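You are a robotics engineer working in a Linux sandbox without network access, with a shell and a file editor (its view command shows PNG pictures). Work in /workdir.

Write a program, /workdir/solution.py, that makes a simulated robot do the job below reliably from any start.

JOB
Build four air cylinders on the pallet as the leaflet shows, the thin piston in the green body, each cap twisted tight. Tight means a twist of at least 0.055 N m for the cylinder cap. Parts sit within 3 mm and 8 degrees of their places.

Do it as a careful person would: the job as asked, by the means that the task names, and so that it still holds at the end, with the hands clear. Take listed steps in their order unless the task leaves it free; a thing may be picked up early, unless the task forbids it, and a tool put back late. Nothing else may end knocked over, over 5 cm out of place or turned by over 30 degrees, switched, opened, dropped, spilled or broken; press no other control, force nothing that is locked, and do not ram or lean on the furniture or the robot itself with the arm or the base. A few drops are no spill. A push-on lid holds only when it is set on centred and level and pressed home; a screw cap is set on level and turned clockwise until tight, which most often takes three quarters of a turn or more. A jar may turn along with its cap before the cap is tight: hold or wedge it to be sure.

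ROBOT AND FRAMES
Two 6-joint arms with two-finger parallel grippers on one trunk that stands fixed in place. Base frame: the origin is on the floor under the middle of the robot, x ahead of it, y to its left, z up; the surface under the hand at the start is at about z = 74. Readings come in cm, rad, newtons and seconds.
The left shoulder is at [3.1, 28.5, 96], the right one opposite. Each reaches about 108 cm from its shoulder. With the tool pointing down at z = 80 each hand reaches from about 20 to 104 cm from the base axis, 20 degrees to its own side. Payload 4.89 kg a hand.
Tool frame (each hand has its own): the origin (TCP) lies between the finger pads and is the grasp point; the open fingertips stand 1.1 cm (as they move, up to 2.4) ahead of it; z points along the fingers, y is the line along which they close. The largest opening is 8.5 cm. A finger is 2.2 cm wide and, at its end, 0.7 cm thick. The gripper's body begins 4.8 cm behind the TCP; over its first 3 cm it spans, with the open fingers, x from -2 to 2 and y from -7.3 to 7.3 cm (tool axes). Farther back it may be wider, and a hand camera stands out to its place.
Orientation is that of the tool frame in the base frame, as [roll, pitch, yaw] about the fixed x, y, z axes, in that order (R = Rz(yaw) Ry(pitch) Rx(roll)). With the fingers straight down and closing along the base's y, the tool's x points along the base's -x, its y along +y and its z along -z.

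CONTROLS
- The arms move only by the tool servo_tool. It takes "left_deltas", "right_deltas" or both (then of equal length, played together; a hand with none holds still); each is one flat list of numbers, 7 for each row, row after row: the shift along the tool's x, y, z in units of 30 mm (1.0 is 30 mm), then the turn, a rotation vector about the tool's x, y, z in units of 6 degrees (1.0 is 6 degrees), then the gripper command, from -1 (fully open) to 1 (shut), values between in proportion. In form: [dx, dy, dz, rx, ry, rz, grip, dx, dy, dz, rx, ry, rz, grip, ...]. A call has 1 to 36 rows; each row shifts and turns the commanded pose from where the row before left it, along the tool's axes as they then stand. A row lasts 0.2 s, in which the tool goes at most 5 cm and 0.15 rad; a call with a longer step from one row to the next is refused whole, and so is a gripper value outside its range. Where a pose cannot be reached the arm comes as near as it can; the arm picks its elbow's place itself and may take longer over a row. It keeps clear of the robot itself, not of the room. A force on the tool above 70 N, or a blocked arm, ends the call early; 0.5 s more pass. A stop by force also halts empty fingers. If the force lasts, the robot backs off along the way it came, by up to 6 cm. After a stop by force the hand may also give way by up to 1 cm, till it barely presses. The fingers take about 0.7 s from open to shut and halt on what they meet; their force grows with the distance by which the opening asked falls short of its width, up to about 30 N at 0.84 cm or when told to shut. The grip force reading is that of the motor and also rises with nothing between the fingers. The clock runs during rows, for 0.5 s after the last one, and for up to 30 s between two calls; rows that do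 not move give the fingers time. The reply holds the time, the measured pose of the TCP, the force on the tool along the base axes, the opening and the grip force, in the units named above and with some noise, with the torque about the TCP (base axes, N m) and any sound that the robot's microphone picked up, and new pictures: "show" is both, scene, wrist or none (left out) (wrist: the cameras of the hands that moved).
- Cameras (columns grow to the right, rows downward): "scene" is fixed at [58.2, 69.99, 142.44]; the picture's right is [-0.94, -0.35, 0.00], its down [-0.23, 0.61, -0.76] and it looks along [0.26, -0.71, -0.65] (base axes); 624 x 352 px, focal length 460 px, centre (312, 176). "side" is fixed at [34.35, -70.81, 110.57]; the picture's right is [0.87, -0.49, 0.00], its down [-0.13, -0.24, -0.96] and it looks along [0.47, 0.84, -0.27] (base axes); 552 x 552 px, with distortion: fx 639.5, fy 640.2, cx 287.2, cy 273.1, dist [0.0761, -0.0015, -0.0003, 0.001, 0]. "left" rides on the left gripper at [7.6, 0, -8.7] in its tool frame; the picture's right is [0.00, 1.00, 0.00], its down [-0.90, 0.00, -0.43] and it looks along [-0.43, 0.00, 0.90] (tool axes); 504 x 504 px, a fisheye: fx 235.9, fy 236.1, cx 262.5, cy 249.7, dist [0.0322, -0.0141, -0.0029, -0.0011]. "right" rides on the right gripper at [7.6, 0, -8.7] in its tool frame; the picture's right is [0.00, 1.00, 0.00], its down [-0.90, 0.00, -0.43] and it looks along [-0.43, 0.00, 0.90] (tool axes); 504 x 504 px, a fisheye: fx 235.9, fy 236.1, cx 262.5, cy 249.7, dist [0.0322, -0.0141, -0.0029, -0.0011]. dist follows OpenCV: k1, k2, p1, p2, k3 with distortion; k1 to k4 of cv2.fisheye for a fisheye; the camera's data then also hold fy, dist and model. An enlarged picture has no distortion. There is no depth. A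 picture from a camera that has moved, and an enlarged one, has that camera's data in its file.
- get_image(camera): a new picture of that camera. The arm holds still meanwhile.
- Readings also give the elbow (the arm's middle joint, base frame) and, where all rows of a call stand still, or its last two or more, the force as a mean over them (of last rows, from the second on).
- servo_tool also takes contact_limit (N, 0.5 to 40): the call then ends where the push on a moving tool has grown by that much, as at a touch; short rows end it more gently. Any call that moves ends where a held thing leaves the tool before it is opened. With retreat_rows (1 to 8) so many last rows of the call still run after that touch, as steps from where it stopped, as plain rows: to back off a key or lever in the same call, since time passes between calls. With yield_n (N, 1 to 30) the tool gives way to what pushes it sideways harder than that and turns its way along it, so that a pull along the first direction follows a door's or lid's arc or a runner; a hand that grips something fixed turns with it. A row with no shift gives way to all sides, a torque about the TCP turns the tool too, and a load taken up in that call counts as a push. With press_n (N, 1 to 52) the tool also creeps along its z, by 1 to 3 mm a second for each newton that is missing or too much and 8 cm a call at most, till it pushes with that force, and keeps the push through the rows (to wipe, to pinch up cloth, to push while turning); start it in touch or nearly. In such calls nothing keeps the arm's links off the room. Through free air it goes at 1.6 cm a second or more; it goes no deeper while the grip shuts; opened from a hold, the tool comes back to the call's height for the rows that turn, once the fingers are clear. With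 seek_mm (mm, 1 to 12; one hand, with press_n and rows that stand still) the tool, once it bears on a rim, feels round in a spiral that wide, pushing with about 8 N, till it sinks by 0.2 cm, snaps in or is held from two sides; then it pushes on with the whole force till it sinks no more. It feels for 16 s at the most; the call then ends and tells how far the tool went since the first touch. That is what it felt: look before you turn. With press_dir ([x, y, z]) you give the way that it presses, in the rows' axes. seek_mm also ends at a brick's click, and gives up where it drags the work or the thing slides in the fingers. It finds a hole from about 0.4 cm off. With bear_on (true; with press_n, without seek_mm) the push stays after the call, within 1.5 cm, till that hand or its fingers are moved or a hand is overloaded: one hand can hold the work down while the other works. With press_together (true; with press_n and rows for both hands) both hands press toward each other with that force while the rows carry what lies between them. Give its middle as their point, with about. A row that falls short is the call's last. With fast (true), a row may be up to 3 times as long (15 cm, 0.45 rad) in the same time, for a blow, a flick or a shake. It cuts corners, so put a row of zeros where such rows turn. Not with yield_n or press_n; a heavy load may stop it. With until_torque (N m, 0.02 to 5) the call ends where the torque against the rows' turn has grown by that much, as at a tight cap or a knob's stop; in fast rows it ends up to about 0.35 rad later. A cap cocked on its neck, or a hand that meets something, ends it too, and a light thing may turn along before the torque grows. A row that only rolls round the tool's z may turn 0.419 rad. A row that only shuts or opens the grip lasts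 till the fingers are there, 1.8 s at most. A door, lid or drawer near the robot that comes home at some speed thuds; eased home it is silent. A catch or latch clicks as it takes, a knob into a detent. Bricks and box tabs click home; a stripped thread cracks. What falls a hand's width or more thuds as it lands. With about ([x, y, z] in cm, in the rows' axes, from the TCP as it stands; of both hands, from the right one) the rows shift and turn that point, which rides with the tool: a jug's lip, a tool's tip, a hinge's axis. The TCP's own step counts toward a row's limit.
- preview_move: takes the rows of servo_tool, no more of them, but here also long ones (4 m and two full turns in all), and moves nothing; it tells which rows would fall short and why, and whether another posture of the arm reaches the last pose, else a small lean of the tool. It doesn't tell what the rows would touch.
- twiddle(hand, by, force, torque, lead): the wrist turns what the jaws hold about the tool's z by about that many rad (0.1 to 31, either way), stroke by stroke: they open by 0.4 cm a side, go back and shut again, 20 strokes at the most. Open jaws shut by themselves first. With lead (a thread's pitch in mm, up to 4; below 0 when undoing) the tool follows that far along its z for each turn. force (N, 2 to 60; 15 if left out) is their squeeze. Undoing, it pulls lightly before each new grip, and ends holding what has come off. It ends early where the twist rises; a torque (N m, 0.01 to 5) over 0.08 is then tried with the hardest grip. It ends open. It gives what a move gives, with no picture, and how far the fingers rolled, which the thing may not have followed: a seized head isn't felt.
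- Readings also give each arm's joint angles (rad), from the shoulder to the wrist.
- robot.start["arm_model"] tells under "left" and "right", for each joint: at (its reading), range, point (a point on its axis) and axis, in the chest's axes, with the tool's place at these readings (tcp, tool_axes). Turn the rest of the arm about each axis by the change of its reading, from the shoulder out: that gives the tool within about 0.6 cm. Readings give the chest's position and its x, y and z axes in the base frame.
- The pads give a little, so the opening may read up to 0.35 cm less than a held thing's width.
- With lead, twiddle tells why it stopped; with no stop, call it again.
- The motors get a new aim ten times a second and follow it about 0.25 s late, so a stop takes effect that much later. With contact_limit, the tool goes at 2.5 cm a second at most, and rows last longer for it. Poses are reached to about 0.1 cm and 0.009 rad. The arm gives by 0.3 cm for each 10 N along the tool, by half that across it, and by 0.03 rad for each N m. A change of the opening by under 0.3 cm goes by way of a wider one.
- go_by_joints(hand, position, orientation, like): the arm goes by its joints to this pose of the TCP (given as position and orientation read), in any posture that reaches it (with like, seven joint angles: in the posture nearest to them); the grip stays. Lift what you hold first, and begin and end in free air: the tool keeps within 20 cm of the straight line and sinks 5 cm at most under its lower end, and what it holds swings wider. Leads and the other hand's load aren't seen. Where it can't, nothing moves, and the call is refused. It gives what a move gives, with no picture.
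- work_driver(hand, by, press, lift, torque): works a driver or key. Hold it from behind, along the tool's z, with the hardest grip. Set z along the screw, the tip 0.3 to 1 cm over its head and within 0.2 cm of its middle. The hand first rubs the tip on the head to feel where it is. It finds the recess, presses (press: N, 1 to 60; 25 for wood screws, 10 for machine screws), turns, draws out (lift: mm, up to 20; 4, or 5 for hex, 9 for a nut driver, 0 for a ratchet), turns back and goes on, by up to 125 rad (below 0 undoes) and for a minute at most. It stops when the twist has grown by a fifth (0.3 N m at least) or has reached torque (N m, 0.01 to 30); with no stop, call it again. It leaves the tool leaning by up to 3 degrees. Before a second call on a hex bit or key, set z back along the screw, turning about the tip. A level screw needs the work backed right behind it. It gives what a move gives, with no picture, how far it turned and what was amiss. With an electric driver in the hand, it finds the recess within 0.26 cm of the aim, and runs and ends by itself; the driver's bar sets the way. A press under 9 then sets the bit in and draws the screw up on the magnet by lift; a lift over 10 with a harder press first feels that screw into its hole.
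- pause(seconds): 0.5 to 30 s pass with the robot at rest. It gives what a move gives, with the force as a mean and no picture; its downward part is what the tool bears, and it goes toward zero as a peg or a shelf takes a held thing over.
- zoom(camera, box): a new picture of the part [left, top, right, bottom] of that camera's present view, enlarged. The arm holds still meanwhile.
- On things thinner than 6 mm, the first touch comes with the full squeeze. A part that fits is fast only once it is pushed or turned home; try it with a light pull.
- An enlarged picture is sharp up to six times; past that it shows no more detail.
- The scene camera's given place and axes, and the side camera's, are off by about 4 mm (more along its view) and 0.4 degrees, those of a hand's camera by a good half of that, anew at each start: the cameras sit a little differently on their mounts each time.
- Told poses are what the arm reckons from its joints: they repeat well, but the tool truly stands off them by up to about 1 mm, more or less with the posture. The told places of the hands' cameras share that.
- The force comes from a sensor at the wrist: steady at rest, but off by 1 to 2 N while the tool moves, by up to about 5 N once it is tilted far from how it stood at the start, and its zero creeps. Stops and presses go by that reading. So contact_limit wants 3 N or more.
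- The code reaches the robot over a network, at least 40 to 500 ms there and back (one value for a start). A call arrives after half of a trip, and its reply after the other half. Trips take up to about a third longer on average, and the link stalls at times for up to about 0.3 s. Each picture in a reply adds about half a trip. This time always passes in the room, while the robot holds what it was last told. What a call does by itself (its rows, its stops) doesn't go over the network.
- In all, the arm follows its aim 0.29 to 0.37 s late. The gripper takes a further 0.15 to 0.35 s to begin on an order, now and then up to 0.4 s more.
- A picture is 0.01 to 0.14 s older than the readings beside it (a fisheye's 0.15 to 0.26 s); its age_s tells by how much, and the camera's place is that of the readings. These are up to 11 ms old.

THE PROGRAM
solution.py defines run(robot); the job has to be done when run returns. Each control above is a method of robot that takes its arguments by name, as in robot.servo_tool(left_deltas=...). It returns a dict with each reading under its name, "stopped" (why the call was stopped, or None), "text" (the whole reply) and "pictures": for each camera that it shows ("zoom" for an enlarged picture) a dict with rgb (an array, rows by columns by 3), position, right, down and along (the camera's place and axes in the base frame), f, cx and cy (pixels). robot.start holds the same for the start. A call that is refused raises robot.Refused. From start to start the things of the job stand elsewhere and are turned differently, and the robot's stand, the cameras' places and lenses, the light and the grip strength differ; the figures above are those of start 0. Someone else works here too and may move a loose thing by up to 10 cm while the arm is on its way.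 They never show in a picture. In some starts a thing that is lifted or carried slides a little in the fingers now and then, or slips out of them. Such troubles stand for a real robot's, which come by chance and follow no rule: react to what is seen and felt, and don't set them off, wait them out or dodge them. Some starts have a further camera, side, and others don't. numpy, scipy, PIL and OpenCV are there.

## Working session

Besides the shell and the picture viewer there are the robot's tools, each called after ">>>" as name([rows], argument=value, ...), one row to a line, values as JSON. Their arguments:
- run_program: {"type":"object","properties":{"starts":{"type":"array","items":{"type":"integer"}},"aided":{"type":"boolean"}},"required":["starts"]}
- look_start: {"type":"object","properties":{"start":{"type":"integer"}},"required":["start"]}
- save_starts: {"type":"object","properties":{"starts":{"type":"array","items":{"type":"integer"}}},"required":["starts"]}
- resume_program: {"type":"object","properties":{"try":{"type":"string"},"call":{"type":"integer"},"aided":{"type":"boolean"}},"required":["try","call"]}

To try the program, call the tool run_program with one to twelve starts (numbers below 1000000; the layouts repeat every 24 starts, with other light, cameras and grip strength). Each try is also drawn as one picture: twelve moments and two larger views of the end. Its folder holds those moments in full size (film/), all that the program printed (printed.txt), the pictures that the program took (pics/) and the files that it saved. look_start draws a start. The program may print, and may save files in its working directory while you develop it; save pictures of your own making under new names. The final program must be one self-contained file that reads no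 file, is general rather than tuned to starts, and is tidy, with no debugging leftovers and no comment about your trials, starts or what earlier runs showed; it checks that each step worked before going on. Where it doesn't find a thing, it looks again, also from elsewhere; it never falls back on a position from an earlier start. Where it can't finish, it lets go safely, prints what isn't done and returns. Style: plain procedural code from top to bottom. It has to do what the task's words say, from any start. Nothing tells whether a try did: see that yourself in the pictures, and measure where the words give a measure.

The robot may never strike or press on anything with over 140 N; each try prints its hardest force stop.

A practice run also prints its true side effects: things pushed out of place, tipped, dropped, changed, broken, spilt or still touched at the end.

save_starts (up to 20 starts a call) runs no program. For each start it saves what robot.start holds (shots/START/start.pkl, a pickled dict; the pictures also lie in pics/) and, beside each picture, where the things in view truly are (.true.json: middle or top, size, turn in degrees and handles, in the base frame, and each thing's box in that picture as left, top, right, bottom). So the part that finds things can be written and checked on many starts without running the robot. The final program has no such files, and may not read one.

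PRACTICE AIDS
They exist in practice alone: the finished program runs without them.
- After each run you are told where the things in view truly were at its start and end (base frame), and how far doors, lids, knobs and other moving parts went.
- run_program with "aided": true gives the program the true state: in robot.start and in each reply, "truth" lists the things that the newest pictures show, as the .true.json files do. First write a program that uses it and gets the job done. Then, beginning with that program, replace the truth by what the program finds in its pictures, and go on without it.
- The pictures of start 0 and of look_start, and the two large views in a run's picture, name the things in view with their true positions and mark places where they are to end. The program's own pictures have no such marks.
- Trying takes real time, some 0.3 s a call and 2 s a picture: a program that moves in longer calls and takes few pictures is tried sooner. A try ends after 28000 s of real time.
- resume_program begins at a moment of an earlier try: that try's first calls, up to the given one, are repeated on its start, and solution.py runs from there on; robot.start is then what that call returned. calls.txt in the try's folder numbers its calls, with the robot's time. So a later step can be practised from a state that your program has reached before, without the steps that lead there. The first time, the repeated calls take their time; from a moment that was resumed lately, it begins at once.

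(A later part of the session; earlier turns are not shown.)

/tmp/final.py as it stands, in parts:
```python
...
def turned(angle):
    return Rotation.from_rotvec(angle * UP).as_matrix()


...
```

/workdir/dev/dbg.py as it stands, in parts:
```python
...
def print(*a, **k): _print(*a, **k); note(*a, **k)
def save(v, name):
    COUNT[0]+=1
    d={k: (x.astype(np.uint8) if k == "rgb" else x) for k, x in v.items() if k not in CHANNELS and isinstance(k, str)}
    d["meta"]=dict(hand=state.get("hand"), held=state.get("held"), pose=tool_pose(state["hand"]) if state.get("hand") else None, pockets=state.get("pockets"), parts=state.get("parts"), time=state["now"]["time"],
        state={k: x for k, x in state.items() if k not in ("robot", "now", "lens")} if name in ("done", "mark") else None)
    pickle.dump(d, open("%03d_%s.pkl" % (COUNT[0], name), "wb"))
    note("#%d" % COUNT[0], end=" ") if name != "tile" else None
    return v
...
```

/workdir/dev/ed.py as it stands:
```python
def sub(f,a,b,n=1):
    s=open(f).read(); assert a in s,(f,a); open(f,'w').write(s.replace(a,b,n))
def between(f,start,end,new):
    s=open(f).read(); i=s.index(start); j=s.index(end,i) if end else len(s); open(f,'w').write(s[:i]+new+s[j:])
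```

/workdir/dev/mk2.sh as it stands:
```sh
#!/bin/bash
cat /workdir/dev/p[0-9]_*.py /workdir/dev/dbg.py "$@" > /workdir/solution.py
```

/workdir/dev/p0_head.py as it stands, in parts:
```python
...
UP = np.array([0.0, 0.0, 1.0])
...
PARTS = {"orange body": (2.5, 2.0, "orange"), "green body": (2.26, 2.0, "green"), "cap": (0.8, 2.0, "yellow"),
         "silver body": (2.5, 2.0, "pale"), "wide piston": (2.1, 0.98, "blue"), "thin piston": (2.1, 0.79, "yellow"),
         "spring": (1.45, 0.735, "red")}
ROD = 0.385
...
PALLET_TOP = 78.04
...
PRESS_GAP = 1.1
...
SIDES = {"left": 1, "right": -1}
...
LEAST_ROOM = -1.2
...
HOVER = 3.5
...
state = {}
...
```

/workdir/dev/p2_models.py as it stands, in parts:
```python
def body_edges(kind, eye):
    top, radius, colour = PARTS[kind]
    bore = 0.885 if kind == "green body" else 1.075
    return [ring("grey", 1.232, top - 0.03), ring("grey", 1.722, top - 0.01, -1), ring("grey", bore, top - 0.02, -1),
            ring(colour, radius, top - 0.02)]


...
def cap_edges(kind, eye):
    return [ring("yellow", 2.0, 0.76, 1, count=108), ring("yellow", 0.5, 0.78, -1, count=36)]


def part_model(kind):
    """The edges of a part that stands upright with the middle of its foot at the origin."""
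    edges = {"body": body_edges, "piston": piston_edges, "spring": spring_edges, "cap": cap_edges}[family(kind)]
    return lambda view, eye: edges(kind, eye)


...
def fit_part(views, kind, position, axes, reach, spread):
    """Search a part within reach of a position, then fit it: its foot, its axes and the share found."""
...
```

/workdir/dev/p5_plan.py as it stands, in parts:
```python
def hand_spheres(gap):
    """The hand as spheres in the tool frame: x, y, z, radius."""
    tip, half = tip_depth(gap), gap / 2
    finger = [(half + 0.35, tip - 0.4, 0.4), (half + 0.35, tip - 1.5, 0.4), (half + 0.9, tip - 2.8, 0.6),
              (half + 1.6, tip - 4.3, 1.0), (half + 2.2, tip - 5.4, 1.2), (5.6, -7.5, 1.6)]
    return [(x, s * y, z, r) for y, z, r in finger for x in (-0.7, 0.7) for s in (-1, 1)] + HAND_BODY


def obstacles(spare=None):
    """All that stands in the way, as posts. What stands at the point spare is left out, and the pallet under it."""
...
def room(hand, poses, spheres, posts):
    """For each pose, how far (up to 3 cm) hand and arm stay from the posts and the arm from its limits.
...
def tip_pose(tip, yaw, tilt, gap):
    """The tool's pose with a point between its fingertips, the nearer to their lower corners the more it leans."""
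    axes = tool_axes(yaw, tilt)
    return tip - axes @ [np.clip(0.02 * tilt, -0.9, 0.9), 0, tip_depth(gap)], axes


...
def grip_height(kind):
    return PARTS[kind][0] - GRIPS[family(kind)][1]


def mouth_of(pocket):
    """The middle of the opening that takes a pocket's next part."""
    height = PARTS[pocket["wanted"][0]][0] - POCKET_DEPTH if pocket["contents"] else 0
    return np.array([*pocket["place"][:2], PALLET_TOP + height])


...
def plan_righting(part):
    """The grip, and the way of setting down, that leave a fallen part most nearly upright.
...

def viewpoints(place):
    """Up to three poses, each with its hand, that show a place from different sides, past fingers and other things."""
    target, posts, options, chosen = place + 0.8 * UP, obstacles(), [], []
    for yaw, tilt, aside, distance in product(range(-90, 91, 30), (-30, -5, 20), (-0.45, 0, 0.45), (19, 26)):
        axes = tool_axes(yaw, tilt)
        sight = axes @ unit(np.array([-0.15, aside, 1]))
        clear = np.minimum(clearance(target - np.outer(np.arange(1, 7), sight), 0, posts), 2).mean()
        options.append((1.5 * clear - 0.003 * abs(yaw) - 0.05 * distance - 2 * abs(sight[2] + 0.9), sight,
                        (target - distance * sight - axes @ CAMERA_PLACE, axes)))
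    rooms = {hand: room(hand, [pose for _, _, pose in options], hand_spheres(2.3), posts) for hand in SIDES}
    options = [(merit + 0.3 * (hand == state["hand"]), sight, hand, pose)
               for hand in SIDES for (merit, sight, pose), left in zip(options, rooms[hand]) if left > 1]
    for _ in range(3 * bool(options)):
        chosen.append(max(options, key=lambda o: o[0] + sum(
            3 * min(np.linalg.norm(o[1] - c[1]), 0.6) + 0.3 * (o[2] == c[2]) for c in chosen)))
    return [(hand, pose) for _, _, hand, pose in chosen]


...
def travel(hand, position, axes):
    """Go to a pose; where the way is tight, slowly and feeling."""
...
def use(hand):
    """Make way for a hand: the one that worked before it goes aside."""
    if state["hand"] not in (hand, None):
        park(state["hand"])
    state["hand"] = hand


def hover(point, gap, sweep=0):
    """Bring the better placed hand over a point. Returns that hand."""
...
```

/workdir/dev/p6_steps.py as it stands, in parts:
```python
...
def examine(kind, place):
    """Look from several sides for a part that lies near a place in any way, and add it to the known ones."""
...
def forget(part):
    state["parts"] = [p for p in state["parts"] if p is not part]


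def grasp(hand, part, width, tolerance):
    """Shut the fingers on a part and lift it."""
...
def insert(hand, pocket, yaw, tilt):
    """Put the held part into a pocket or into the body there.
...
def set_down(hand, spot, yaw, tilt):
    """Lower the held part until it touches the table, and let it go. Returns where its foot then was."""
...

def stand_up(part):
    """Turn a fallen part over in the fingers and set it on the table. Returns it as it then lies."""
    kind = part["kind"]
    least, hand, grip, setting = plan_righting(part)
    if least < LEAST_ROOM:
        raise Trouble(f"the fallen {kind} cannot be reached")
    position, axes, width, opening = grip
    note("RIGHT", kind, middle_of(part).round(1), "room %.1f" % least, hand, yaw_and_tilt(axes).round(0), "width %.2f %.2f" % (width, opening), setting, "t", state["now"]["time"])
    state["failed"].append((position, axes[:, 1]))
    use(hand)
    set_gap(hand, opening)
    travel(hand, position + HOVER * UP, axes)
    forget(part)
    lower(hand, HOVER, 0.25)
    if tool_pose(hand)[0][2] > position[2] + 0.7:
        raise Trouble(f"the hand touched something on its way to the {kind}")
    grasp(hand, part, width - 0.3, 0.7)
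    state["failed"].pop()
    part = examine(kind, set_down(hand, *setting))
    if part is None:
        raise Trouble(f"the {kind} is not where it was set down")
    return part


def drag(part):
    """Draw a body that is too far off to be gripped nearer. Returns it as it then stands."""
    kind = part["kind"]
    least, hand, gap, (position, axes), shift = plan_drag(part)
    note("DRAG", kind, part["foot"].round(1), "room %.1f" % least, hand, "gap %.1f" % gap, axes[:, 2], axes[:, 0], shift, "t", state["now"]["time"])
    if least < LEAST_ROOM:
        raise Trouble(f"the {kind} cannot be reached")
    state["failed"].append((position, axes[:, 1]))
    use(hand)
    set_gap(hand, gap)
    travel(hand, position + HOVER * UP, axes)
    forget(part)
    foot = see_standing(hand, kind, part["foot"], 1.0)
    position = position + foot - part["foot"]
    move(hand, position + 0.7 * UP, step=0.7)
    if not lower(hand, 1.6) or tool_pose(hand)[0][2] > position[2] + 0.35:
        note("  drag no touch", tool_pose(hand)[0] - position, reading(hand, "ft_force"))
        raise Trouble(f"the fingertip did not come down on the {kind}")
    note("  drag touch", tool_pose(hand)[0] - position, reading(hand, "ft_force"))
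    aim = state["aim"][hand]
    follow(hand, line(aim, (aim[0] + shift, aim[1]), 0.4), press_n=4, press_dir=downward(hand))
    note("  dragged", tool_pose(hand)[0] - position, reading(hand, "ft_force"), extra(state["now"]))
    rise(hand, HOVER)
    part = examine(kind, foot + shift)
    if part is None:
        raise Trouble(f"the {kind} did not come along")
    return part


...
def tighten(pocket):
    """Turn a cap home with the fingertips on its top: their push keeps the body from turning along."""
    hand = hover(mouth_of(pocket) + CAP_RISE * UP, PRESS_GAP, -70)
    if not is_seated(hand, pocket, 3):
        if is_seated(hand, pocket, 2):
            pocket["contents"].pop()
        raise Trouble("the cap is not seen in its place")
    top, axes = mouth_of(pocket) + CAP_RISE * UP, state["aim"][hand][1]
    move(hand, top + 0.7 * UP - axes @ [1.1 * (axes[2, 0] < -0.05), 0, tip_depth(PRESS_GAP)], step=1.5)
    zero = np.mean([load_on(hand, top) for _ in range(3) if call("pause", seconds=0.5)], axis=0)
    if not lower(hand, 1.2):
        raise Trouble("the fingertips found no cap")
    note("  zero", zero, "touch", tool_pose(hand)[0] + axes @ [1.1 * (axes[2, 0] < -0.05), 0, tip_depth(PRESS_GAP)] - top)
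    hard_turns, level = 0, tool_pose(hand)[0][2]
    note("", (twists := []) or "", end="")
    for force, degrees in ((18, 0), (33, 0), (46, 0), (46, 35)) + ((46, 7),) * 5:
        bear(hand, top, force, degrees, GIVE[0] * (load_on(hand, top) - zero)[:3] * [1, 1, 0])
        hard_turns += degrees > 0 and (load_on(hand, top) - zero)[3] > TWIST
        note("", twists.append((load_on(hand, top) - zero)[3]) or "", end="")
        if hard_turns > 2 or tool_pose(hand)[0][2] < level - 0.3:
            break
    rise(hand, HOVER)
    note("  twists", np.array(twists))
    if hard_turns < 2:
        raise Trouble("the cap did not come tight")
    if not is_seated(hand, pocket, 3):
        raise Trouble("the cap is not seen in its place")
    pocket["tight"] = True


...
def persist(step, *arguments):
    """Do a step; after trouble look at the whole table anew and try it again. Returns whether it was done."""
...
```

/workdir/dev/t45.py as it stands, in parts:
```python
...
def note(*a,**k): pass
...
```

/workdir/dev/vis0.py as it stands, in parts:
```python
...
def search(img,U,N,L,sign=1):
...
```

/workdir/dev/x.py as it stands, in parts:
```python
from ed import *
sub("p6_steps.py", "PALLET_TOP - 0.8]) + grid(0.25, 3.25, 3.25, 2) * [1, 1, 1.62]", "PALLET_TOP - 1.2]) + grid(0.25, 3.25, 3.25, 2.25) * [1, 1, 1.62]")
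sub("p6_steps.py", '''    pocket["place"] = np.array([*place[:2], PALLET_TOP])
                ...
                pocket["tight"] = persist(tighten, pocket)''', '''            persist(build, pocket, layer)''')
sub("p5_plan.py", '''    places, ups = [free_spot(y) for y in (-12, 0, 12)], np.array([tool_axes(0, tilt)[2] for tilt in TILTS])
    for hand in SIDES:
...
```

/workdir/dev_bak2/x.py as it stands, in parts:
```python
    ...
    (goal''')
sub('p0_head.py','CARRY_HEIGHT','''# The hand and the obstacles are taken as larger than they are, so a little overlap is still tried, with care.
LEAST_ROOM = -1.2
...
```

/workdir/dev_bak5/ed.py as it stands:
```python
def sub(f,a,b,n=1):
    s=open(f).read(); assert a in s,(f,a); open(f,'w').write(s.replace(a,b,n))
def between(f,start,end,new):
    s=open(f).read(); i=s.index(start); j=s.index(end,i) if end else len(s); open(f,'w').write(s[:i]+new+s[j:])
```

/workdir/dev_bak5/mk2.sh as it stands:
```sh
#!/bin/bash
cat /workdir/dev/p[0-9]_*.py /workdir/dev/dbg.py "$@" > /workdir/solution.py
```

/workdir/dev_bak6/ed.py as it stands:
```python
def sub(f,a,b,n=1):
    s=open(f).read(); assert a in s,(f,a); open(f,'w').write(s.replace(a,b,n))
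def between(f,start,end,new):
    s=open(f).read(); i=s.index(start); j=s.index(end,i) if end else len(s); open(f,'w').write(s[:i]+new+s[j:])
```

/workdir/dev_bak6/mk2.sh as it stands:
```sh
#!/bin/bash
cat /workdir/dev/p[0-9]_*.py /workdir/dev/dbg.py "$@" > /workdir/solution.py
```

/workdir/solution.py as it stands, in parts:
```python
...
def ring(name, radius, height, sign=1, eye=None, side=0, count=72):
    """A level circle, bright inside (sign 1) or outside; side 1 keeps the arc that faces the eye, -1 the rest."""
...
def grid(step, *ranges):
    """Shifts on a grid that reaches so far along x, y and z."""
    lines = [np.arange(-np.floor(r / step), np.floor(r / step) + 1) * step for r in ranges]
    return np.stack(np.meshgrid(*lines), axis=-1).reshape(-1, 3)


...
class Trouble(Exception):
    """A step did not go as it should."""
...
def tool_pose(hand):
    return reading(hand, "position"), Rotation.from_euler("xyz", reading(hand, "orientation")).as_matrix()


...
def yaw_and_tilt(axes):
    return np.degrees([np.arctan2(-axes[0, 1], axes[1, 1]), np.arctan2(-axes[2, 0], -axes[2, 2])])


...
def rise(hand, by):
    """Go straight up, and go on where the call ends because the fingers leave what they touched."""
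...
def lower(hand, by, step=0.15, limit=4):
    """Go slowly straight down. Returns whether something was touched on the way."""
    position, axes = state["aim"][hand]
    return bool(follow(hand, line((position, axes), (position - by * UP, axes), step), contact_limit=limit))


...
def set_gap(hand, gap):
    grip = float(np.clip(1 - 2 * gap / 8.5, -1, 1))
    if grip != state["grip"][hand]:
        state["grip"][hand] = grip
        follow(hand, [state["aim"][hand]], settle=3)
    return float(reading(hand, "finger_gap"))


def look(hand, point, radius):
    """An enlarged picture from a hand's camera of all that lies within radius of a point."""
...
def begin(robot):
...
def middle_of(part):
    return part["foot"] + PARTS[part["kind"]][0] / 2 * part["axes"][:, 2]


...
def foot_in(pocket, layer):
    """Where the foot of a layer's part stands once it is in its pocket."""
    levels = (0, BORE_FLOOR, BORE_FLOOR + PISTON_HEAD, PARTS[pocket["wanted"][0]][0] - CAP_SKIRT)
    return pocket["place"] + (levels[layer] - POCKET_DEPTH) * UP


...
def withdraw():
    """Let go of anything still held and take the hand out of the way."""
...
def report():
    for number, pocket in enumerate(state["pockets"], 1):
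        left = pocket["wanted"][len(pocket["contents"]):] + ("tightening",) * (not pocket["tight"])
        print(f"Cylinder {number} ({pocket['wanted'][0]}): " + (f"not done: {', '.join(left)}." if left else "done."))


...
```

```bash
cd /workdir && cat > dev/t46.py <<'EOF'
import glob,re,collections,numpy as np
rows=[]
for f in sorted(glob.glob('/workdir/runs/0[3-5]*/log.txt')):
    L=open(f).read().split('\n')
    hov=None; cur=[]
    for l in L:
        if l.startswith('hover'): hov=l.split(']')[1].split(); cur=[]; pt=l.split('[')[1].split(']')[0]
        m=re.match(r'\s*bear (\d+) (\d+) \[(.*?)\] \[(.*?)\] ([\d.]+)',l)
        if m and int(m.group(1))>6: cur.append((int(m.group(1)),int(m.group(2)),float(m.group(5)),np.array(m.group(4).split(),float)))
        if l.startswith('  twists') and cur:
            gaps=[c[2] for c in cur]
            bad=[i for i,g in enumerate(gaps) if abs(g-gaps[0])>0.35]
            rows.append((f.split('/')[3],pt,hov,bad[0] if bad else None,gaps,cur))
print(len(rows))
c=collections.Counter((r[2][3],r[3] is not None) for r in rows); print(sorted(c.items()))
for r in rows:
    if r[3] is not None: print(r[0],r[1],r[2],r[3],r[4],[tuple(np.round(c[3][:3],0)) for c in r[5][max(0,r[3]-1):r[3]+1]].__repr__().replace('np.float64',''))
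EOF
python3 dev/t46.py | cut -c1-230
```

```text
306
[(('0', False), 152), (('0', True), 8), (('10', False), 16), (('10', True), 1), (('15', False), 44), (('15', True), 5), (('20', False), 32), (('20', True), 1), (('25', False), 5), (('5', False), 39), (('5', True), 3)]
032_start127 91.6  2.7 80.4 ['1.5', '20', 'left', '15'] 1 [2.39, 2.92, 2.2, 2.2] [((-6.0), (-1.0), (17.0)), ((-6.0), (-0.0), (31.0))]
033_start148 90.9 16.4 80.4 ['1.5', '30', 'left', '0'] 1 [2.37, 1.59, 2.49, 2.49] [((-2.0), (1.0), (17.0)), ((-4.0), (3.0), (34.0))]
033_start154 88.2 14.9 80.4 ['1.5', '30', 'left', '0'] 1 [2.37, 1.56, 2.39, 2.39] [((0.0), (0.0), (18.0)), ((-5.0), (4.0), (33.0))]
039_start228 92.6  4.3 80.4 ['1.5', '15', 'left', '15'] 1 [2.4, 1.6, 2.4, 2.4] [((-6.0), (2.0), (17.0)), ((-7.0), (5.0), (33.0))]
039_start228 87.4 -7.7 80.4 ['1.5', '30', 'right', '0'] 2 [2.36, 2.6, 3.52] [((-3.0), (-2.0), (32.0)), ((-9.0), (-2.0), (47.0))]
039_start228 87.2 -7.9 80.4 ['1.5', '30', 'right', '0'] 2 [2.36, 2.48, 2.84] [((-2.0), (-2.0), (31.0)), ((-2.0), (-6.0), (37.0))]
039_start233 91.9  7.2 80.4 ['1.5', '20', 'left', '10'] 1 [2.38, 1.55, 2.45, 2.45] [((-5.0), (-0.0), (16.0)), ((-6.0), (3.0), (33.0))]
042_start228 87.4 -7.7 80.4 ['1.5', '30', 'right', '0'] 3 [2.32, 2.4, 2.36, 4.08] [((-3.0), (-0.0), (45.0)), ((-4.0), (-1.0), (44.0))]
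042_start228 87.4 -7.8 80.4 ['1.5', '30', 'right', '0'] 2 [1.92, 1.96, 4.08] [((-1.0), (0.0), (32.0)), ((-2.0), (4.0), (30.0))]
042_start228 93.8 -7.2 80.4 ['1.5', '40', 'right', '15'] 2 [2.36, 2.56, 1.48, 2.2] [((-3.0), (-1.0), (31.0)), ((-4.0), (-2.0), (46.0))]
042_start228 94.1 -7.2 80.4 ['1.5', '45', 'right', '15'] 3 [1.52, 1.56, 1.56, 2.2] [((-7.0), (-4.0), (45.0)), ((-4.0), (3.0), (48.0))]
043_start228 93.8 -7.2 80.4 ['1.5', '40', 'right', '15'] 3 [1.52, 1.56, 1.56, 0.92] [((-6.0), (-4.0), (44.0)), ((-5.0), (6.0), (44.0))]
043_start228 88.  -7.8 80.4 ['1.5', '30', 'right', '0'] 3 [1.52, 1.56, 1.84, 4.0] [((-5.0), (0.0), (43.0)), ((-0.0), (-0.0), (32.0))]
043_start228 89.4 -7.7 80.4 ['1.5', '30', 'right', '5'] 3 [1.52, 1.56, 1.6, 2.0] [((-5.0), (-3.0), (46.0)), ((-1.0), (-3.0), (42.0))]
048_start262 89.  -3.4 80.4 ['1.4', '55', 'right', '5'] 3 [1.16, 1.16, 1.19, 0.0] [((-4.0), (-3.0), (45.0)), ((-5.0), (2.0), (45.0))]
049_start269 77.2  8.3 80.1 ['1.5', '35', 'right', '0'] 3 [1.12, 1.15, 1.15, 1.57, 1.33, 1.33, 1.33, 1.33] [((-6.0), (-2.0), (45.0)), ((-6.0), (-1.0), (44.0))]
049_start271 91.8 13.7 80.4 ['1.5', '35', 'left', '5'] 2 [1.12, 1.15, 0.04, 1.24, 1.24, 1.28] [((-4.0), (2.0), (32.0)), ((-5.0), (0.0), (44.0))]
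051_start278 94.2 -3.1 80.4 ['1.5', '60', 'right', '20'] 3 [1.16, 1.16, 1.16, 0.0, 1.24, 1.28, 1.32] [((-8.0), (-8.0), (44.0)), ((-6.0), (6.0), (44.0))]
```

```bash
cd /workdir && cat > dev/t47.py <<'EOF'
import glob,re,collections,numpy as np
np.set_printoptions(precision=3,suppress=True,linewidth=220)
rows=[]
for f in sorted(glob.glob('/workdir/runs/04[5-9]*/log.txt')+glob.glob('/workdir/runs/05[01]*/log.txt')):
    L=open(f).read().split('\n')
    hov=None; cur=[]
    for l in L:
        if l.startswith('hover'): hov=l.split(']')[1].split(); cur=[]; pt=l.split('[')[1].split(']')[0]
        m=re.match(r'\s*bear (\d+) (\d+) \[(.*?)\] \[(.*?)\] ([\d.]+)',l)
        if m and int(m.group(1))>6: cur.append((int(m.group(1)),int(m.group(2)),float(m.group(5)),np.array(m.group(4).split(),float)))
        if l.startswith('  twists') and cur:
            t=np.array(re.search(r'\[(.*?)\]',l).group(1).split(),float)
            rows.append((f.split('/')[3],pt,hov,t,[c[2] for c in cur],cur))
print(len(rows))
for r in rows: print(r[0][9:],r[2][1:],r[3], 'Fy', np.array([c[3][1] for c in r[5]]).round(0), '' if sum(r[3][3:]>0.075)>1 else 'NOT')
EOF
python3 dev/t47.py | cut -c1-200 | head -90
```

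```text
106
106 ['30', 'left', '0'] [-0.008 -0.005  0.012  0.112  0.112  0.099] Fy [2. 1. 2. 2.] 
106 ['15', 'left', '10'] [-0.014  0.008 -0.015  0.036  0.067  0.098  0.1  ] Fy [1. 2. 1. 2.] 
106 ['20', 'left', '5'] [-0.003  0.002 -0.004  0.085  0.157  0.131] Fy [1. 2. 2. 2.] 
106 ['5', 'left', '20'] [ 0.006 -0.004 -0.004  0.115  0.115  0.093] Fy [0. 1. 0. 5.] 
252 ['20', 'left', '15'] [ 0.011  0.017  0.    -0.014  0.171  0.083  0.119] Fy [1. 3. 2. 5.] 
252 ['30', 'left', '0'] [-0.008 -0.017 -0.015  0.135  0.093  0.022  0.051  0.1  ] Fy [2. 2. 5. 3.] 
252 ['45', 'right', '15'] [-0.011 -0.01  -0.022  0.106  0.126  0.115] Fy [-4. -5. -5. -2.] 
252 ['30', 'right', '0'] [-0.016 -0.006 -0.025  0.116  0.104  0.093] Fy [-1. -0. -2. -0.] 
253 ['30', 'right', '0'] [ 0.003 -0.008 -0.008  0.172  0.09   0.099] Fy [-3. -4. -3. -3.] 
253 ['30', 'right', '0'] [0.01  0.019 0.007 0.109 0.109 0.097] Fy [ 0. -2. -3. -1.] 
253 ['30', 'right', '0'] [-0.019  0.004 -0.015  0.033  0.101  0.113  0.101] Fy [-1. -2. -2.  1.] 
253 ['30', 'right', '0'] [-0.011 -0.012  0.007  0.051  0.001  0.13   0.099  0.099] Fy [-2. -2. -2. -0.] 
254 ['30', 'left', '0'] [-0.003  0.018  0.019  0.099  0.108  0.077  0.118] Fy [1. 2. 2. 3.] 
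254 ['10', 'left', '15'] [ 0.013 -0.001 -0.013  0.134  0.086  0.136] Fy [2. 0. 0. 6.] 
254 ['30', 'right', '5'] [-0.012  0.01  -0.001  0.009  0.024  0.089  0.032  0.087] Fy [-0. -1. -3. -2.] 
254 ['50', 'right', '20'] [-0.025  0.01   0.031 -0.015 -0.002  0.064  0.037  0.02 ] Fy [-2. -6. -6.  0.] NOT
254 ['50', 'right', '20'] [ 0.021  0.005 -0.02   0.13   0.09   0.057] Fy [-1. -3. -6. -0.] 
255 ['30', 'left', '0'] [0.004 0.026 0.027 0.046 0.067 0.076 0.086 0.113] Fy [1. 1. 3. 3.] 
255 ['30', 'left', '0'] [-0.007 -0.018 -0.008  0.166  0.044  0.115  0.133] Fy [0. 1. 1. 3.] 
255 ['30', 'left', '0'] [-0.001 -0.011 -0.012  0.18   0.1    0.079] Fy [0. 1. 0. 2.] 
255 ['30', 'right', '0'] [-0.006 -0.017 -0.009  0.015  0.063  0.063  0.052  0.091] Fy [-0. -1. -3. -2.] NOT
255 ['30', 'right', '0'] [0.019 0.    0.012 0.132 0.108 0.17 ] Fy [-1. -2. -2. -1.] 
255 ['60', 'right', '10'] [0.014 0.016 0.007 0.033 0.063 0.111 0.102 0.101] Fy [ 0. -2. -4. -2.] 
256 ['30', 'left', '0'] [-0.022 -0.032 -0.033  0.119  0.12   0.07 ] Fy [ 0.  0. -0.  0.] 
256 ['10', 'left', '10'] [-0.013 -0.016 -0.026  0.079  0.067  0.143] Fy [ 1.  2. -0.  2.] 
256 ['30', 'right', '0'] [-0.013 -0.003  0.017  0.067  0.027  0.17   0.066  0.061] Fy [-2. -3. -3. -0.] NOT
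256 ['30', 'right', '0'] [-0.007  0.001  0.011  0.111  0.112  0.102] Fy [-1. -2. -3. -3.] 
256 ['45', 'right', '15'] [0.015 0.025 0.031 0.047 0.083 0.153 0.168 0.207] Fy [-3. -6. -6. -3.] 
257 ['30', 'left', '0'] [ 0.007 -0.002  0.007  0.059  0.178  0.097  0.116] Fy [0. 0. 2. 2.] 
257 ['30', 'left', '0'] [-0.001 -0.002 -0.013  0.14   0.13   0.17 ] Fy [1. 1. 1. 0.] 
257 ['20', 'left', '10'] [-0.012 -0.014 -0.022  0.014  0.136  0.125  0.1  ] Fy [-0.  0. -1.  0.] 
257 ['30', 'left', '0'] [-0.    -0.    -0.001  0.15   0.101  0.111] Fy [1. 2. 2. 0.] 
258 ['30', 'left', '10'] [-0.009 -0.013  0.049  0.081  0.109  0.099  0.153  0.11 ] Fy [1. 2. 3. 4.] 
258 ['30', 'left', '10'] [-0.003 -0.003  0.006  0.143  0.121  0.111] Fy [1. 2. 1. 3.] 
258 ['30', 'left', '0'] [-0.013 -0.006 -0.015  0.018  0.12   0.209  0.099] Fy [2. 4. 3. 2.] 
258 ['40', 'right', '15'] [-0.032 -0.046 -0.018 -0.001  0.008  0.093  0.103  0.061] Fy [-3. -4. -5. -1.] 
259 ['30', 'left', '0'] [ 0.006  0.004 -0.006  0.115  0.105  0.106] Fy [ 0.  0.  0. -0.] 
259 ['30', 'left', '10'] [-0.004 -0.006 -0.004  0.036  0.102  0.162  0.072] Fy [ 1. -0.  0.  1.] 
259 ['30', 'left', '0'] [ 0.016 -0.005 -0.005  0.044  0.034  0.083  0.083  0.083] Fy [1. 1. 1. 0.] 
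259 ['20', 'left', '15'] [-0.025 -0.002 -0.029  0.003  0.018  0.174  0.103  0.082] Fy [0. 1. 1. 2.] 
260 ['30', 'left', '0'] [-0.012  0.008 -0.004  0.109  0.089  0.15 ] Fy [1. 0. 1. 1.] 
260 ['15', 'left', '15'] [-0.006 -0.014 -0.003  0.059  0.138  0.12   0.124] Fy [1. 0. 1. 4.] 
260 ['30', 'right', '5'] [ 0.004  0.01  -0.005  0.039  0.034  0.053  0.114  0.09 ] Fy [-2. -3. -3. -2.] 
260 ['45', 'right', '20'] [-0.021 -0.023  0.028  0.066  0.049  0.106  0.086  0.125] Fy [-5. -7. -8. -0.] 
261 ['30', 'left', '5'] [-0.014 -0.021 -0.017  0.103  0.091  0.07 ] Fy [1. 0. 2. 4.] 
261 ['30', 'left', '0'] [ 0.017  0.007 -0.004  0.096  0.106  0.015  0.125] Fy [ 1.  1.  1. -1.] 
261 ['20', 'left', '15'] [-0.012 -0.029 -0.001  0.169  0.072  0.132  0.135] Fy [1. 1. 0. 3.] 
261 ['30', 'left', '0'] [0.036 0.006 0.014 0.127 0.108 0.077 0.077 0.109] Fy [1. 1. 2. 1.] 
262 ['30', 'left', '0'] [0.023 0.022 0.012 0.161 0.123 0.104] Fy [1. 0. 1. 3.] 
262 ['30', 'left', '5'] [ 0.003  0.005 -0.001  0.022  0.014  0.077  0.094  0.108] Fy [1. 3. 1. 4.] 
262 ['30', 'right', '0'] [ 0.014 -0.008 -0.008  0.132  0.113  0.105] Fy [-2. -3. -2. -0.] 
262 ['55', 'right', '5'] [0.006 0.007 0.01  0.034 0.146 0.094 0.071 0.122] Fy [-1. -2. -3.  2.] 
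258 ['35', 'left', '10'] [-0.023 -0.026 -0.038  0.003  0.079  0.13   0.099] Fy [ 0.  2.  2. -1.  0.  1.  0.] 
258 ['35', 'left', '0'] [-0.014 -0.006 -0.009  0.031  0.015  0.016  0.066  0.078  0.084] Fy [ 0.  2.  3.  3.  2.  2.  1. -1.  2.] 
258 ['50', 'right', '15'] [-0.004 -0.015 -0.008  0.126  0.148  0.147] Fy [-2. -3. -4. -1. -0.  0.] 
258 ['35', 'right', '0'] [-0.009  0.002  0.004  0.13   0.122  0.113] Fy [-3. -3. -4. -0. -2. -2.] 
263 ['25', 'left', '20'] [-0.008 -0.01  -0.012  0.048  0.049  0.08   0.072  0.108  0.02 ] Fy [ 1.  1.  0.  2.  1.  1.  1. -0. -0.] 
263 ['35', 'right', '0'] [-0.003 -0.023 -0.013  0.029  0.076  0.046  0.077  0.086] Fy [-2. -4. -4. -2. -0. -0. -1. -0.] 
263 ['60', 'right', '20'] [-0.043 -0.059 -0.033  0.167  0.045  0.144  0.109] Fy [-3. -5. -7. -4. -3.  1. -1.] 
263 ['35', 'right', '0'] [0.011 0.005 0.    0.147 0.117 0.111] Fy [ 0. -1. -4. -2. -1. -0.] 
264 ['35', 'left', '0'] [0.017 0.016 0.006 0.136 0.087 0.087] Fy [ 1.  1.  1.  1.  0. -1.] 
264 ['35', 'left', '5'] [-0.007 -0.021 -0.016  0.099  0.145  0.106] Fy [ 0. -1.  0. -0.  1.  0.] 
264 ['35', 'right', '0'] [0.017 0.007 0.016 0.158 0.116 0.107] Fy [-1. -1. -3. -0. -0.  1.] 
264 ['50', 'right', '10'] [0.015 0.026 0.011 0.016 0.098 0.106] Fy [-1. -4. -2.  5.  5.  5.] 
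265 ['35', 'left', '0'] [ 0.003 -0.019  0.04  -0.026  0.221  0.101  0.047  0.104] Fy [ 1.  1.  0. -0. -0. -1.  0. -2.] 
265 ['35', 'left', '0'] [0.011 0.001 0.001 0.092 0.101 0.081] Fy [ 0.  1.  1.  1.  0. -0.] 
265 ['35', 'right', '0'] [-0.006 -0.014 -0.004  0.027  0.026  0.105  0.046  0.085  0.125] Fy [-1. -4. -3. -1. -1. -2. -1. -2. -2.] 
265 ['25', 'left', '5'] [-0.027 -0.016  0.013  0.067  0.052  0.087  0.068  0.101  0.08 ] Fy [-0.  1.  2.  1.  2.  1. -0. -0.  0.] 
266 ['35', 'left', '0'] [0.011 0.021 0.022 0.121 0.13  0.121] Fy [0. 1. 1. 0. 1. 1.] 
266 ['35', 'left', '0'] [0.035 0.025 0.004 0.166 0.116 0.106] Fy [1. 1. 0. 2. 1. 2.] 
266 ['35', 'left', '0'] [ 0.     0.    -0.012  0.069  0.099  0.035  0.111  0.113] Fy [ 0.  1.  0. -0.  1.  4.  2.  2.] 
266 ['35', 'right', '0'] [-0.011 -0.011 -0.011  0.12   0.12   0.12 ] Fy [-1. -2. -4. -0. -1. -1.] 
267 ['35', 'left', '0'] [0.011 0.01  0.    0.171 0.113 0.1  ] Fy [2. 2. 0. 2. 1. 2.] 
267 ['35', 'left', '0'] [ 0.016  0.006 -0.005  0.116  0.096  0.106] Fy [ 1. -0.  0.  2.  2.  2.] 
267 ['35', 'right', '0'] [ 0.002 -0.008  0.001  0.101  0.112  0.11 ] Fy [-2. -3. -2. -2. -1. -2.] 
267 ['45', 'right', '10'] [-0.019 -0.022 -0.026  0.12   0.124  0.108] Fy [-0. -2. -5. -1. -1. -0.] 
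268 ['35', 'left', '0'] [0.012 0.023 0.012 0.134 0.101 0.092] Fy [0. 1. 2. 3. 0. 1.] 
268 ['35', 'left', '0'] [-0.018 -0.016  0.016  0.043  0.09   0.091  0.07   0.07   0.05 ] Fy [ 2.  2.  4.  1.  0.  1. -0.  0. -0.] 
268 ['20', 'left', '15'] [-0.012 -0.001 -0.032  0.146  0.13   0.133] Fy [2. 3. 2. 6. 4. 4.] 
268 ['35', 'left', '0'] [-0.003 -0.006  0.     0.022  0.121  0.076  0.085] Fy [ 0.  2.  3.  2.  2. -0.  0.] 
269 ['35', 'left', '0'] [0.031 0.039 0.019 0.131 0.113 0.153] Fy [ 0.  1.  1.  1. -1. -1.] 
269 ['35', 'right', '0'] [0.001 0.001 0.001 0.014 0.031 0.11  0.081 0.101] Fy [-2. -2. -2. -1.  0.  0. -1. -1.] 
269 ['35', 'right', '0'] [-0.     0.001  0.     0.111  0.079  0.091] Fy [-0. -2. -3. -0.  1.  0.] 
269 ['35', 'right', '0'] [ 0.01   0.007 -0.003  0.1    0.117  0.05   0.079] Fy [-1. -1. -2. -0.  1. -0.  0.] 
270 ['35', 'left', '0'] [-0.013  0.004  0.005  0.086  0.016  0.079  0.094] Fy [ 0.  0.  1. -0.  0. -2. -2.] 
270 ['35', 'left', '0'] [-0.017 -0.028 -0.027  0.145  0.053  0.113  0.094] Fy [ 0.  1.  0.  2.  1.  1. -0.] 
270 ['35', 'left', '0'] [0.019 0.017 0.017 0.139 0.099 0.128] Fy [2. 1. 1. 2. 1. 2.] 
270 ['35', 'left', '0'] [0.019 0.029 0.029 0.137 0.09  0.109] Fy [ 1.  1.  1.  1. -0. -0.] 
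271 ['35', 'left', '0'] [-0.004 -0.007 -0.019  0.114  0.095  0.116] Fy [-0.  0.  1.  1.  1. -1.] 
```

```bash
cd /workdir && grep -n -B14 -A12 "did not come tight" runs/033_start148/log.txt | cut -c1-200; tail -5 runs/033_start148/printed.txt; cat dev/e30.py | head -30; ls runs/033_start148 | tail -30 | tr '\n' ' '
```

```text
258-  twists [ 0.006  0.018 -0.023  0.118  0.118  0.089]
259-#201   seated [-0.091 -0.006  0.07 ] [ 0.1 -0.1] 0.73
260-hover [84.2 15.4 80.4] 1.5 30 left 0
261-#202   seated [ 0.098 -0.002 -0.151] [1.  0.3] 0.56
262-Trouble: the cap is not seen in its place.
263-#203 t 1376.4 [84.23 15.43 86.33]
264-overview (38, 14, -10, -32) 0
265-pallet [88.247 10.11  78.04 ] 0.72
266-parts cap(69,-25) cap(92,-27)
267-hover [84.3 15.5 80.4] 1.5 30 left 0
268-#212   seated [-0.007 -0.073 -0.134] [1.2 0.3] 0.53
269-  zero [ 0.433  0.3    0.933 -0.007] touch [-0.006  0.017  0.449]
270-  bear 18 0 [84.4  15.24 82.63] [ 0.1   -1.    13.5   -0.031] 2.37
271-  twists [-0.024]
272:Trouble: the cap did not come tight.
273-#213 t 1428.6 [84.46 15.24 86.14]
274-overview (38, 14, -10, -32) 0
275-pallet [88.259 10.149 78.04 ] 0.64
276-parts cap(69,-25) cap(92,-27)
277-hover [84.3 15.5 80.4] 1.5 30 left 0
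278-#222   seated [ 0.009 -0.027 -0.176] [0.8 0.4] 0.54
279-Trouble: the cap is not seen in its place.
280-#223 t 1468.2 [84.34 15.56 86.21]
281-overview (38, 14, -10, -32) 0
282-pallet [88.263 10.191 78.04 ] 0.63
283-parts cap(69,-25) cap(92,-27)
284-hover [84.3 15.6 80.4] 1.5 30 left 0
Trouble: DROP cap.
Cylinder 1 (orange body): done.
Cylinder 2 (silver body): not done: tightening.
Cylinder 3 (green body): done.
Cylinder 4 (orange body): done.


VARIANTS = [(0, 46, -0.7, 15), (0, 46, -0.7, 15), (0, 46, -0.9, 15), (0, 46, -0.7, 20), (0, 46, -0.9, 20), (0, 46, -0.7, 10), (0, 46, -0.7, 20), (0, 46, 0.7, 15), (0, 46, 0.9, 20), (0, 46, -0.5, 15)]


def run(robot):
    begin(robot)
    hand = state["hand"] = "right"
    state["grip"][hand] = float(1 - 2 * PRESS_GAP / 8.5)
    p0, axes0 = tool_pose(hand)
    top = p0 + axes0 @ [1.1, 0, tip_depth(PRESS_GAP)] - 0.7 * UP
    T = robot.get_image(camera=hand)["truth"]
    near = lambda n: min([t for t in T if n in t["name"]], key=lambda t: np.linalg.norm(t["centre"] - top))
    for gap, most, off, tilt in VARIANTS:
        top, axes0, before = np.array([*near("cap")["centre"][:2], top[2]]), tool_axes(50, tilt), [near(n)["yaw"] for n in ("cap", "body")]
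        set_gap(hand, gap)
        move(hand, top + 0.7 * UP + off * unit(axes0[:, 0] * [1, 1, 0]) - axes0 @ [1.1, 0, tip_depth(gap)], axes0, step=1.5)
        zero = np.mean([load_on(hand, top) for _ in range(3) if call("pause", seconds=0.5)], axis=0)
        lower(hand, 1.2)
        level, out = tool_pose(hand)[0][2], []
        for force, degrees in ((18, 0), (33, 0), (most, 0), (most, 35)) + ((most, 7),) * 5:
            bear(hand, top, force, degrees, GIVE[0] * (load_on(hand, top) - zero)[:3] * [1, 1, 0])
            L = load_on(hand, top) - zero
            out.append("%.0f/%.2f/%.2f" % (np.hypot(*L[:2]), L[3], level - tool_pose(hand)[0][2]))
            if tool_pose(hand)[0][2] < level - 0.3:
                break
        rise(hand, 2)
        T = robot.get_image(camera=hand)["truth"]
        print(off, tilt, " ".join(out[2:]), near("cap")["centre"], np.subtract(before, [near(n)["yaw"] for n in ("cap", "body")]) % 360)
        if near("cap")["centre"][2] > 80.15:
306_tile.pkl 307_tile.pkl 308_tile.pkl 309_done.pkl 310_done.pkl 311_stray.pkl 312_stray.pkl 313_stray.pkl 314_pick.pkl 315_pick.pkl 316_ins.pkl 317_ins.pkl 318_done.pkl 319_done.pkl 320_done.pkl 321_pick.pkl 322_pick.pkl 323_ins.pkl 324_ins.pkl 325_done.pkl 326_done.pkl 327_done.pkl 328_end_scene.png calls.txt film film.png log.txt pics printed.txt solution.py 
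```

```bash
cd /workdir && mkdir -p dev/v4 && cp dev/p[0-9]_*.py dev/v4/ && cat > /tmp/edit.py <<'EOF'
import sys; sys.path.insert(0,'/workdir/dev')
from ed import *
D='/workdir/dev/'
sub(D+'p0_head.py','''         "spring": (1.45, 0.735, "red")}''','''         "spring": (1.45, 0.735, "red"), "capped green body": (2.69, 2.0, "yellow"),
         "capped orange body": (2.93, 2.0, "yellow"), "capped silver body": (2.93, 2.0, "yellow")}''')
sub(D+'p2_models.py','''    return [ring("yellow", 2.0, 0.76, 1, count=108), ring("yellow", 0.5, 0.78, -1, count=36)]''',
'''    top, radius, colour = PARTS[kind]
    return [ring(colour, radius, top - 0.04, 1, count=108), ring(colour, 0.5, top - 0.02, -1, count=36)]''')
sub(D+'p2_models.py','''    return lambda view, eye: edges(kind, eye)''','''    return lambda view, eye: (cap_edges if "capped" in kind else edges)(kind, eye)''')
sub(D+'p5_plan.py','''def viewpoints(place):''','''def plan_reseat(part, place):
    """The best way to take a leaning cylinder and to stand it on a place: (room, hand, grip, yaw, tilt)."""
    postures, plans = list(product(range(-120, 121, 10), range(0, 36, 5))), []
    holds = [tip_pose(grip_height(part["kind"]) * UP, yaw, tilt, 4.0) for yaw, tilt in postures]
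    poses = [(foot + lean @ position + up * UP, lean @ axes) for position, axes in holds
             for foot, lean in ((part["foot"], part["axes"]), (place, np.eye(3))) for up in (0, HOVER)]
    for hand in SIDES:
        rooms = room(hand, poses, hand_spheres(5.2), obstacles(place)).reshape(-1, 4).min(axis=1)
        plans += [(left, hand, (*pose, 4.0, 5.2), *posture) for left, pose, posture in zip(rooms, poses[::4], postures)]
    return max(plans, key=lambda plan: min(plan[0], 1.5) - 0.002 * abs(plan[3]) - 0.02 * plan[4])


def viewpoints(place):''')
between(D+'p6_steps.py','def stand_up(part):','def drag(part):','''def take_fallen(hand, part, position, axes, width, opening):
    """Come down on a part that leans or lies, and take it."""
    state["failed"].append((position, axes[:, 1]))
    use(hand)
    set_gap(hand, opening)
    travel(hand, position + HOVER * UP, axes)
    forget(part)
    lower(hand, HOVER, 0.25)
    if tool_pose(hand)[0][2] > position[2] + 0.7:
        raise Trouble(f"the hand touched something on its way to the {part['kind']}")
    grasp(hand, part, width - 0.3, 0.7)
    state["failed"].pop()


def stand_up(part):
    """Turn a fallen part over in the fingers and set it on the table. Returns it as it then lies."""
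    kind = part["kind"]
    least, hand, grip, setting = plan_righting(part)
    if least < LEAST_ROOM:
        raise Trouble(f"the fallen {kind} cannot be reached")
    note("RIGHT", kind, middle_of(part).round(1), "room %.1f" % least, hand, yaw_and_tilt(grip[1]).round(0), "width %.2f %.2f" % grip[2:], setting, "t", state["now"]["time"])
    take_fallen(hand, part, *grip)
    part = examine(kind, set_down(hand, *setting))
    if part is None:
        raise Trouble(f"the {kind} is not where it was set down")
    return part


def reseat(pocket):
    """Lift a capped cylinder that leans on the rim of its pocket, and set it back in."""
    kind, place = "capped " + pocket["wanted"][0], foot_in(pocket, 0)
    view = look(hover(mouth_of(pocket), 8.5), mouth_of(pocket), 4.5)
    fits = [fit_part([view], kind, place, lean, 1.5, (1, 1, 0.5, 0.15, 0.15))
            for lean in Rotation.from_rotvec(grid(0.15, 0.31, 0.31, 0)).as_matrix()]
    foot, axes, share = max(fits, key=lambda fit: fit[2])
    note("RESEAT", foot - place, np.degrees(axes[:2, 2]).round(1), "%.2f" % share, save(view, "lean") and "")
    if share < 0.6 or axes[2, 2] > np.cos(0.05):
        raise Trouble(f"the {kind} is not seen leaning in its pocket")
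    part, empty = {"kind": kind, "foot": foot, "axes": axes}, {**pocket, "wanted": (kind,), "contents": []}
    least, hand, grip, yaw, tilt = plan_reseat(part, place)
    note("  room %.1f" % least, hand, yaw, tilt)
    if least < LEAST_ROOM:
        raise Trouble(f"the {kind} cannot be reached")
    take_fallen(hand, part, *grip)
    insert(hand, empty, yaw, tilt)
    pocket["place"] = empty["place"]


''')
sub(D+'p6_steps.py','''            pocket["contents"].pop()
        raise Trouble("the cap is not seen in its place")''','''            pocket["contents"].pop()
        else:
            reseat(pocket)
        raise Trouble("the cap was not in its place")''')
EOF
python3 /tmp/edit.py && cat > dev/e32.py <<'EOF'


def show(tag, at):
    T = [t for c in ("left", "right", "scene") for t in state["robot"].get_image(camera=c).get("truth", [])]
    near = lambda n: min([t for t in T if n in t["name"]], key=lambda t: np.linalg.norm(t["centre"] - at))
    print(tag, [(n, near(n)["centre"], near(n).get("tilt"), near(n)["yaw"]) for n in ("cap", "body", "pallet")])


def run(robot):
    begin(robot)
    state["hand"] = "right"
    state["grip"]["right"] = float(1 - 2 * PRESS_GAP / 8.5)
    for p in state["pockets"]:
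        p["contents"] = list(p["wanted"])
    state["pockets"][3]["contents"].pop()
    for n in (0, 2): state["pockets"][n]["tight"] = True
    at = np.array([91.8, -3.7, 80.3])
    show("start", at)
    rise(state["hand"], 8)
    persist(prepare)
    persist(build, state["pockets"][1], 3)
    show("after", at)
    persist(build, state["pockets"][3], 3)
    show("end", at)
    withdraw()
    report()
EOF
dev/mk2.sh dev/e32.py && python3 -c "import ast;ast.parse(open('solution.py').read())" && echo ok
```

```text
ok
```

>>> resume_program(try="053_start306", call=452, aided=true)

```text
start 306: the program crashed; ended at 1029 s after 6 calls; force stops 0; side effects: none; picture: runs/059_start306/film.png
truly, at the start (base frame, cm): assembly pallet middle [88.0, 1.9, 76.0], turned 4.0 degrees; wide-bore cylinder body middle [107.2, 20.6, 75.2], turned 70.0 degrees; wide piston middle [78.1, 10.0, 75.0], turned 125.0 degrees; coil spring middle [92.1, -32.2, 74.7], turned -10.0 degrees; narrow-bore cylinder body middle [73.3, 25.0, 75.1], turned -159.0 degrees; thin piston middle [86.0, -11.8, 75.0], turned 43.0 degrees; wide-bore cylinder body middle [88.7, 19.0, 75.2], turned -166.0 degrees; wide piston middle [73.6, 4.1, 75.0], turned 109.0 degrees; coil spring middle [90.1, -15.9, 74.7], turned -91.0 degrees; wide-bore cylinder body middle [82.3, 17.1, 75.2], turned -173.0 degrees; wide piston middle [69.4, 7.8, 75.0], turned 139.0 degrees; coil spring middle [71.3, -20.2, 74.7], turned 50.0 degrees; cylinder cap middle [88.2, -21.6, 74.4], turned -170.0 degrees; cylinder cap middle [81.7, -21.7, 74.4], turned -2.0 degrees; cylinder cap middle [76.3, -28.7, 74.4], turned -125.0 degrees; cylinder cap middle [78.0, -14.8, 74.4], turned 53.0 degrees
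truly, at the end (base frame, cm): assembly pallet middle [88.3, 2.7, 76.0], turned 6.0 degrees; wide-bore cylinder body middle [85.6, -3.4, 78.7], turned 101.0 degrees; narrow-bore cylinder body middle [84.4, 8.0, 78.6], turned 159.0 degrees; wide-bore cylinder body middle [92.2, -2.7, 79.1], turned 126.0 degrees; wide-bore cylinder body middle [90.9, 8.7, 78.7], turned 141.0 degrees; cylinder cap middle [84.4, 8.0, 79.7], turned 137.0 degrees; cylinder cap middle [92.2, -2.4, 80.4], turned -30.0 degrees; cylinder cap middle [76.3, -28.7, 74.4], turned -125.0 degrees; cylinder cap middle [90.9, 8.7, 80.0], turned 7.0 degrees; hex key set middle [72.5, 72.0, 91.4], turned -90.0 degrees; filter element middle [77.0, -42.5, 75.6], turned -90.0 degrees
start [('cap', [92.2, -2.4, 80.4], 13, -30.0), ('body', [92.2, -2.7, 79.1], 13, 126.0), ('pallet', [88.3, 2.7, 76.0], 0, 6.0)]
Traceback (most recent call last):
  File "solution.py", line 1655, in run
    persist(prepare)
    ~~~~~~~^^^^^^^^^
  File "solution.py", line 1546, in persist
    step(*arguments)
    ~~~~^^^^^^^^^^^^
  File "solution.py", line 1558, in prepare
    use(hand)
    ~~~^^^^^^
  File "solution.py", line 1033, in use
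    park(state["hand"])
    ~~~~^^^^^^^^^^^^^^^
  File "solution.py", line 1027, in park
    travel(hand, np.array([52, 36 * SIDES[hand], 104.0]), tool_axes(0, 0))
    ~~~~~~^^^^^^^^^^^^^^^^^^^^^^^^^^^^^^^^^^^^^^^^^^^^^^^^^^^^^^^^^^^^^^^^
  File "solution.py", line 1021, in travel
    least, poses = plan_way(hand, state["aim"][hand], (position, axes), spheres)
                   ~~~~~~~~^^^^^^^^^^^^^^^^^^^^^^^^^^^^^^^^^^^^^^^^^^^^^^^^^^^^^
  File "solution.py", line 1005, in plan_way
    posts, open_space = obstacles(), (np.array([72, 10 * SIDES[hand], 98.0]), tool_axes(0, 0))
                        ~~~~~~~~~^^
  File "solution.py", line 769, in obstacles
    things += [(*p["place"][:2], 2.0, PALLET_TOP + 2.4) for p in state["pockets"] if p["contents"]]
                 ~^^^^^^^^^
KeyError: 'place'
```

```bash
cd /workdir && python3 - <<'EOF'
import sys; sys.path.insert(0,'/workdir/dev')
from ed import *
sub('dev/e32.py','''        p["contents"] = list(p["wanted"])''','''        p["contents"] = list(p["wanted"])
        p["place"] = np.array([88.3, 2.7, PALLET_TOP]) + turned(0.1) @ [*p["seat"], 0]''')
EOF
dev/mk2.sh dev/e32.py
```

```text
(no output)
```

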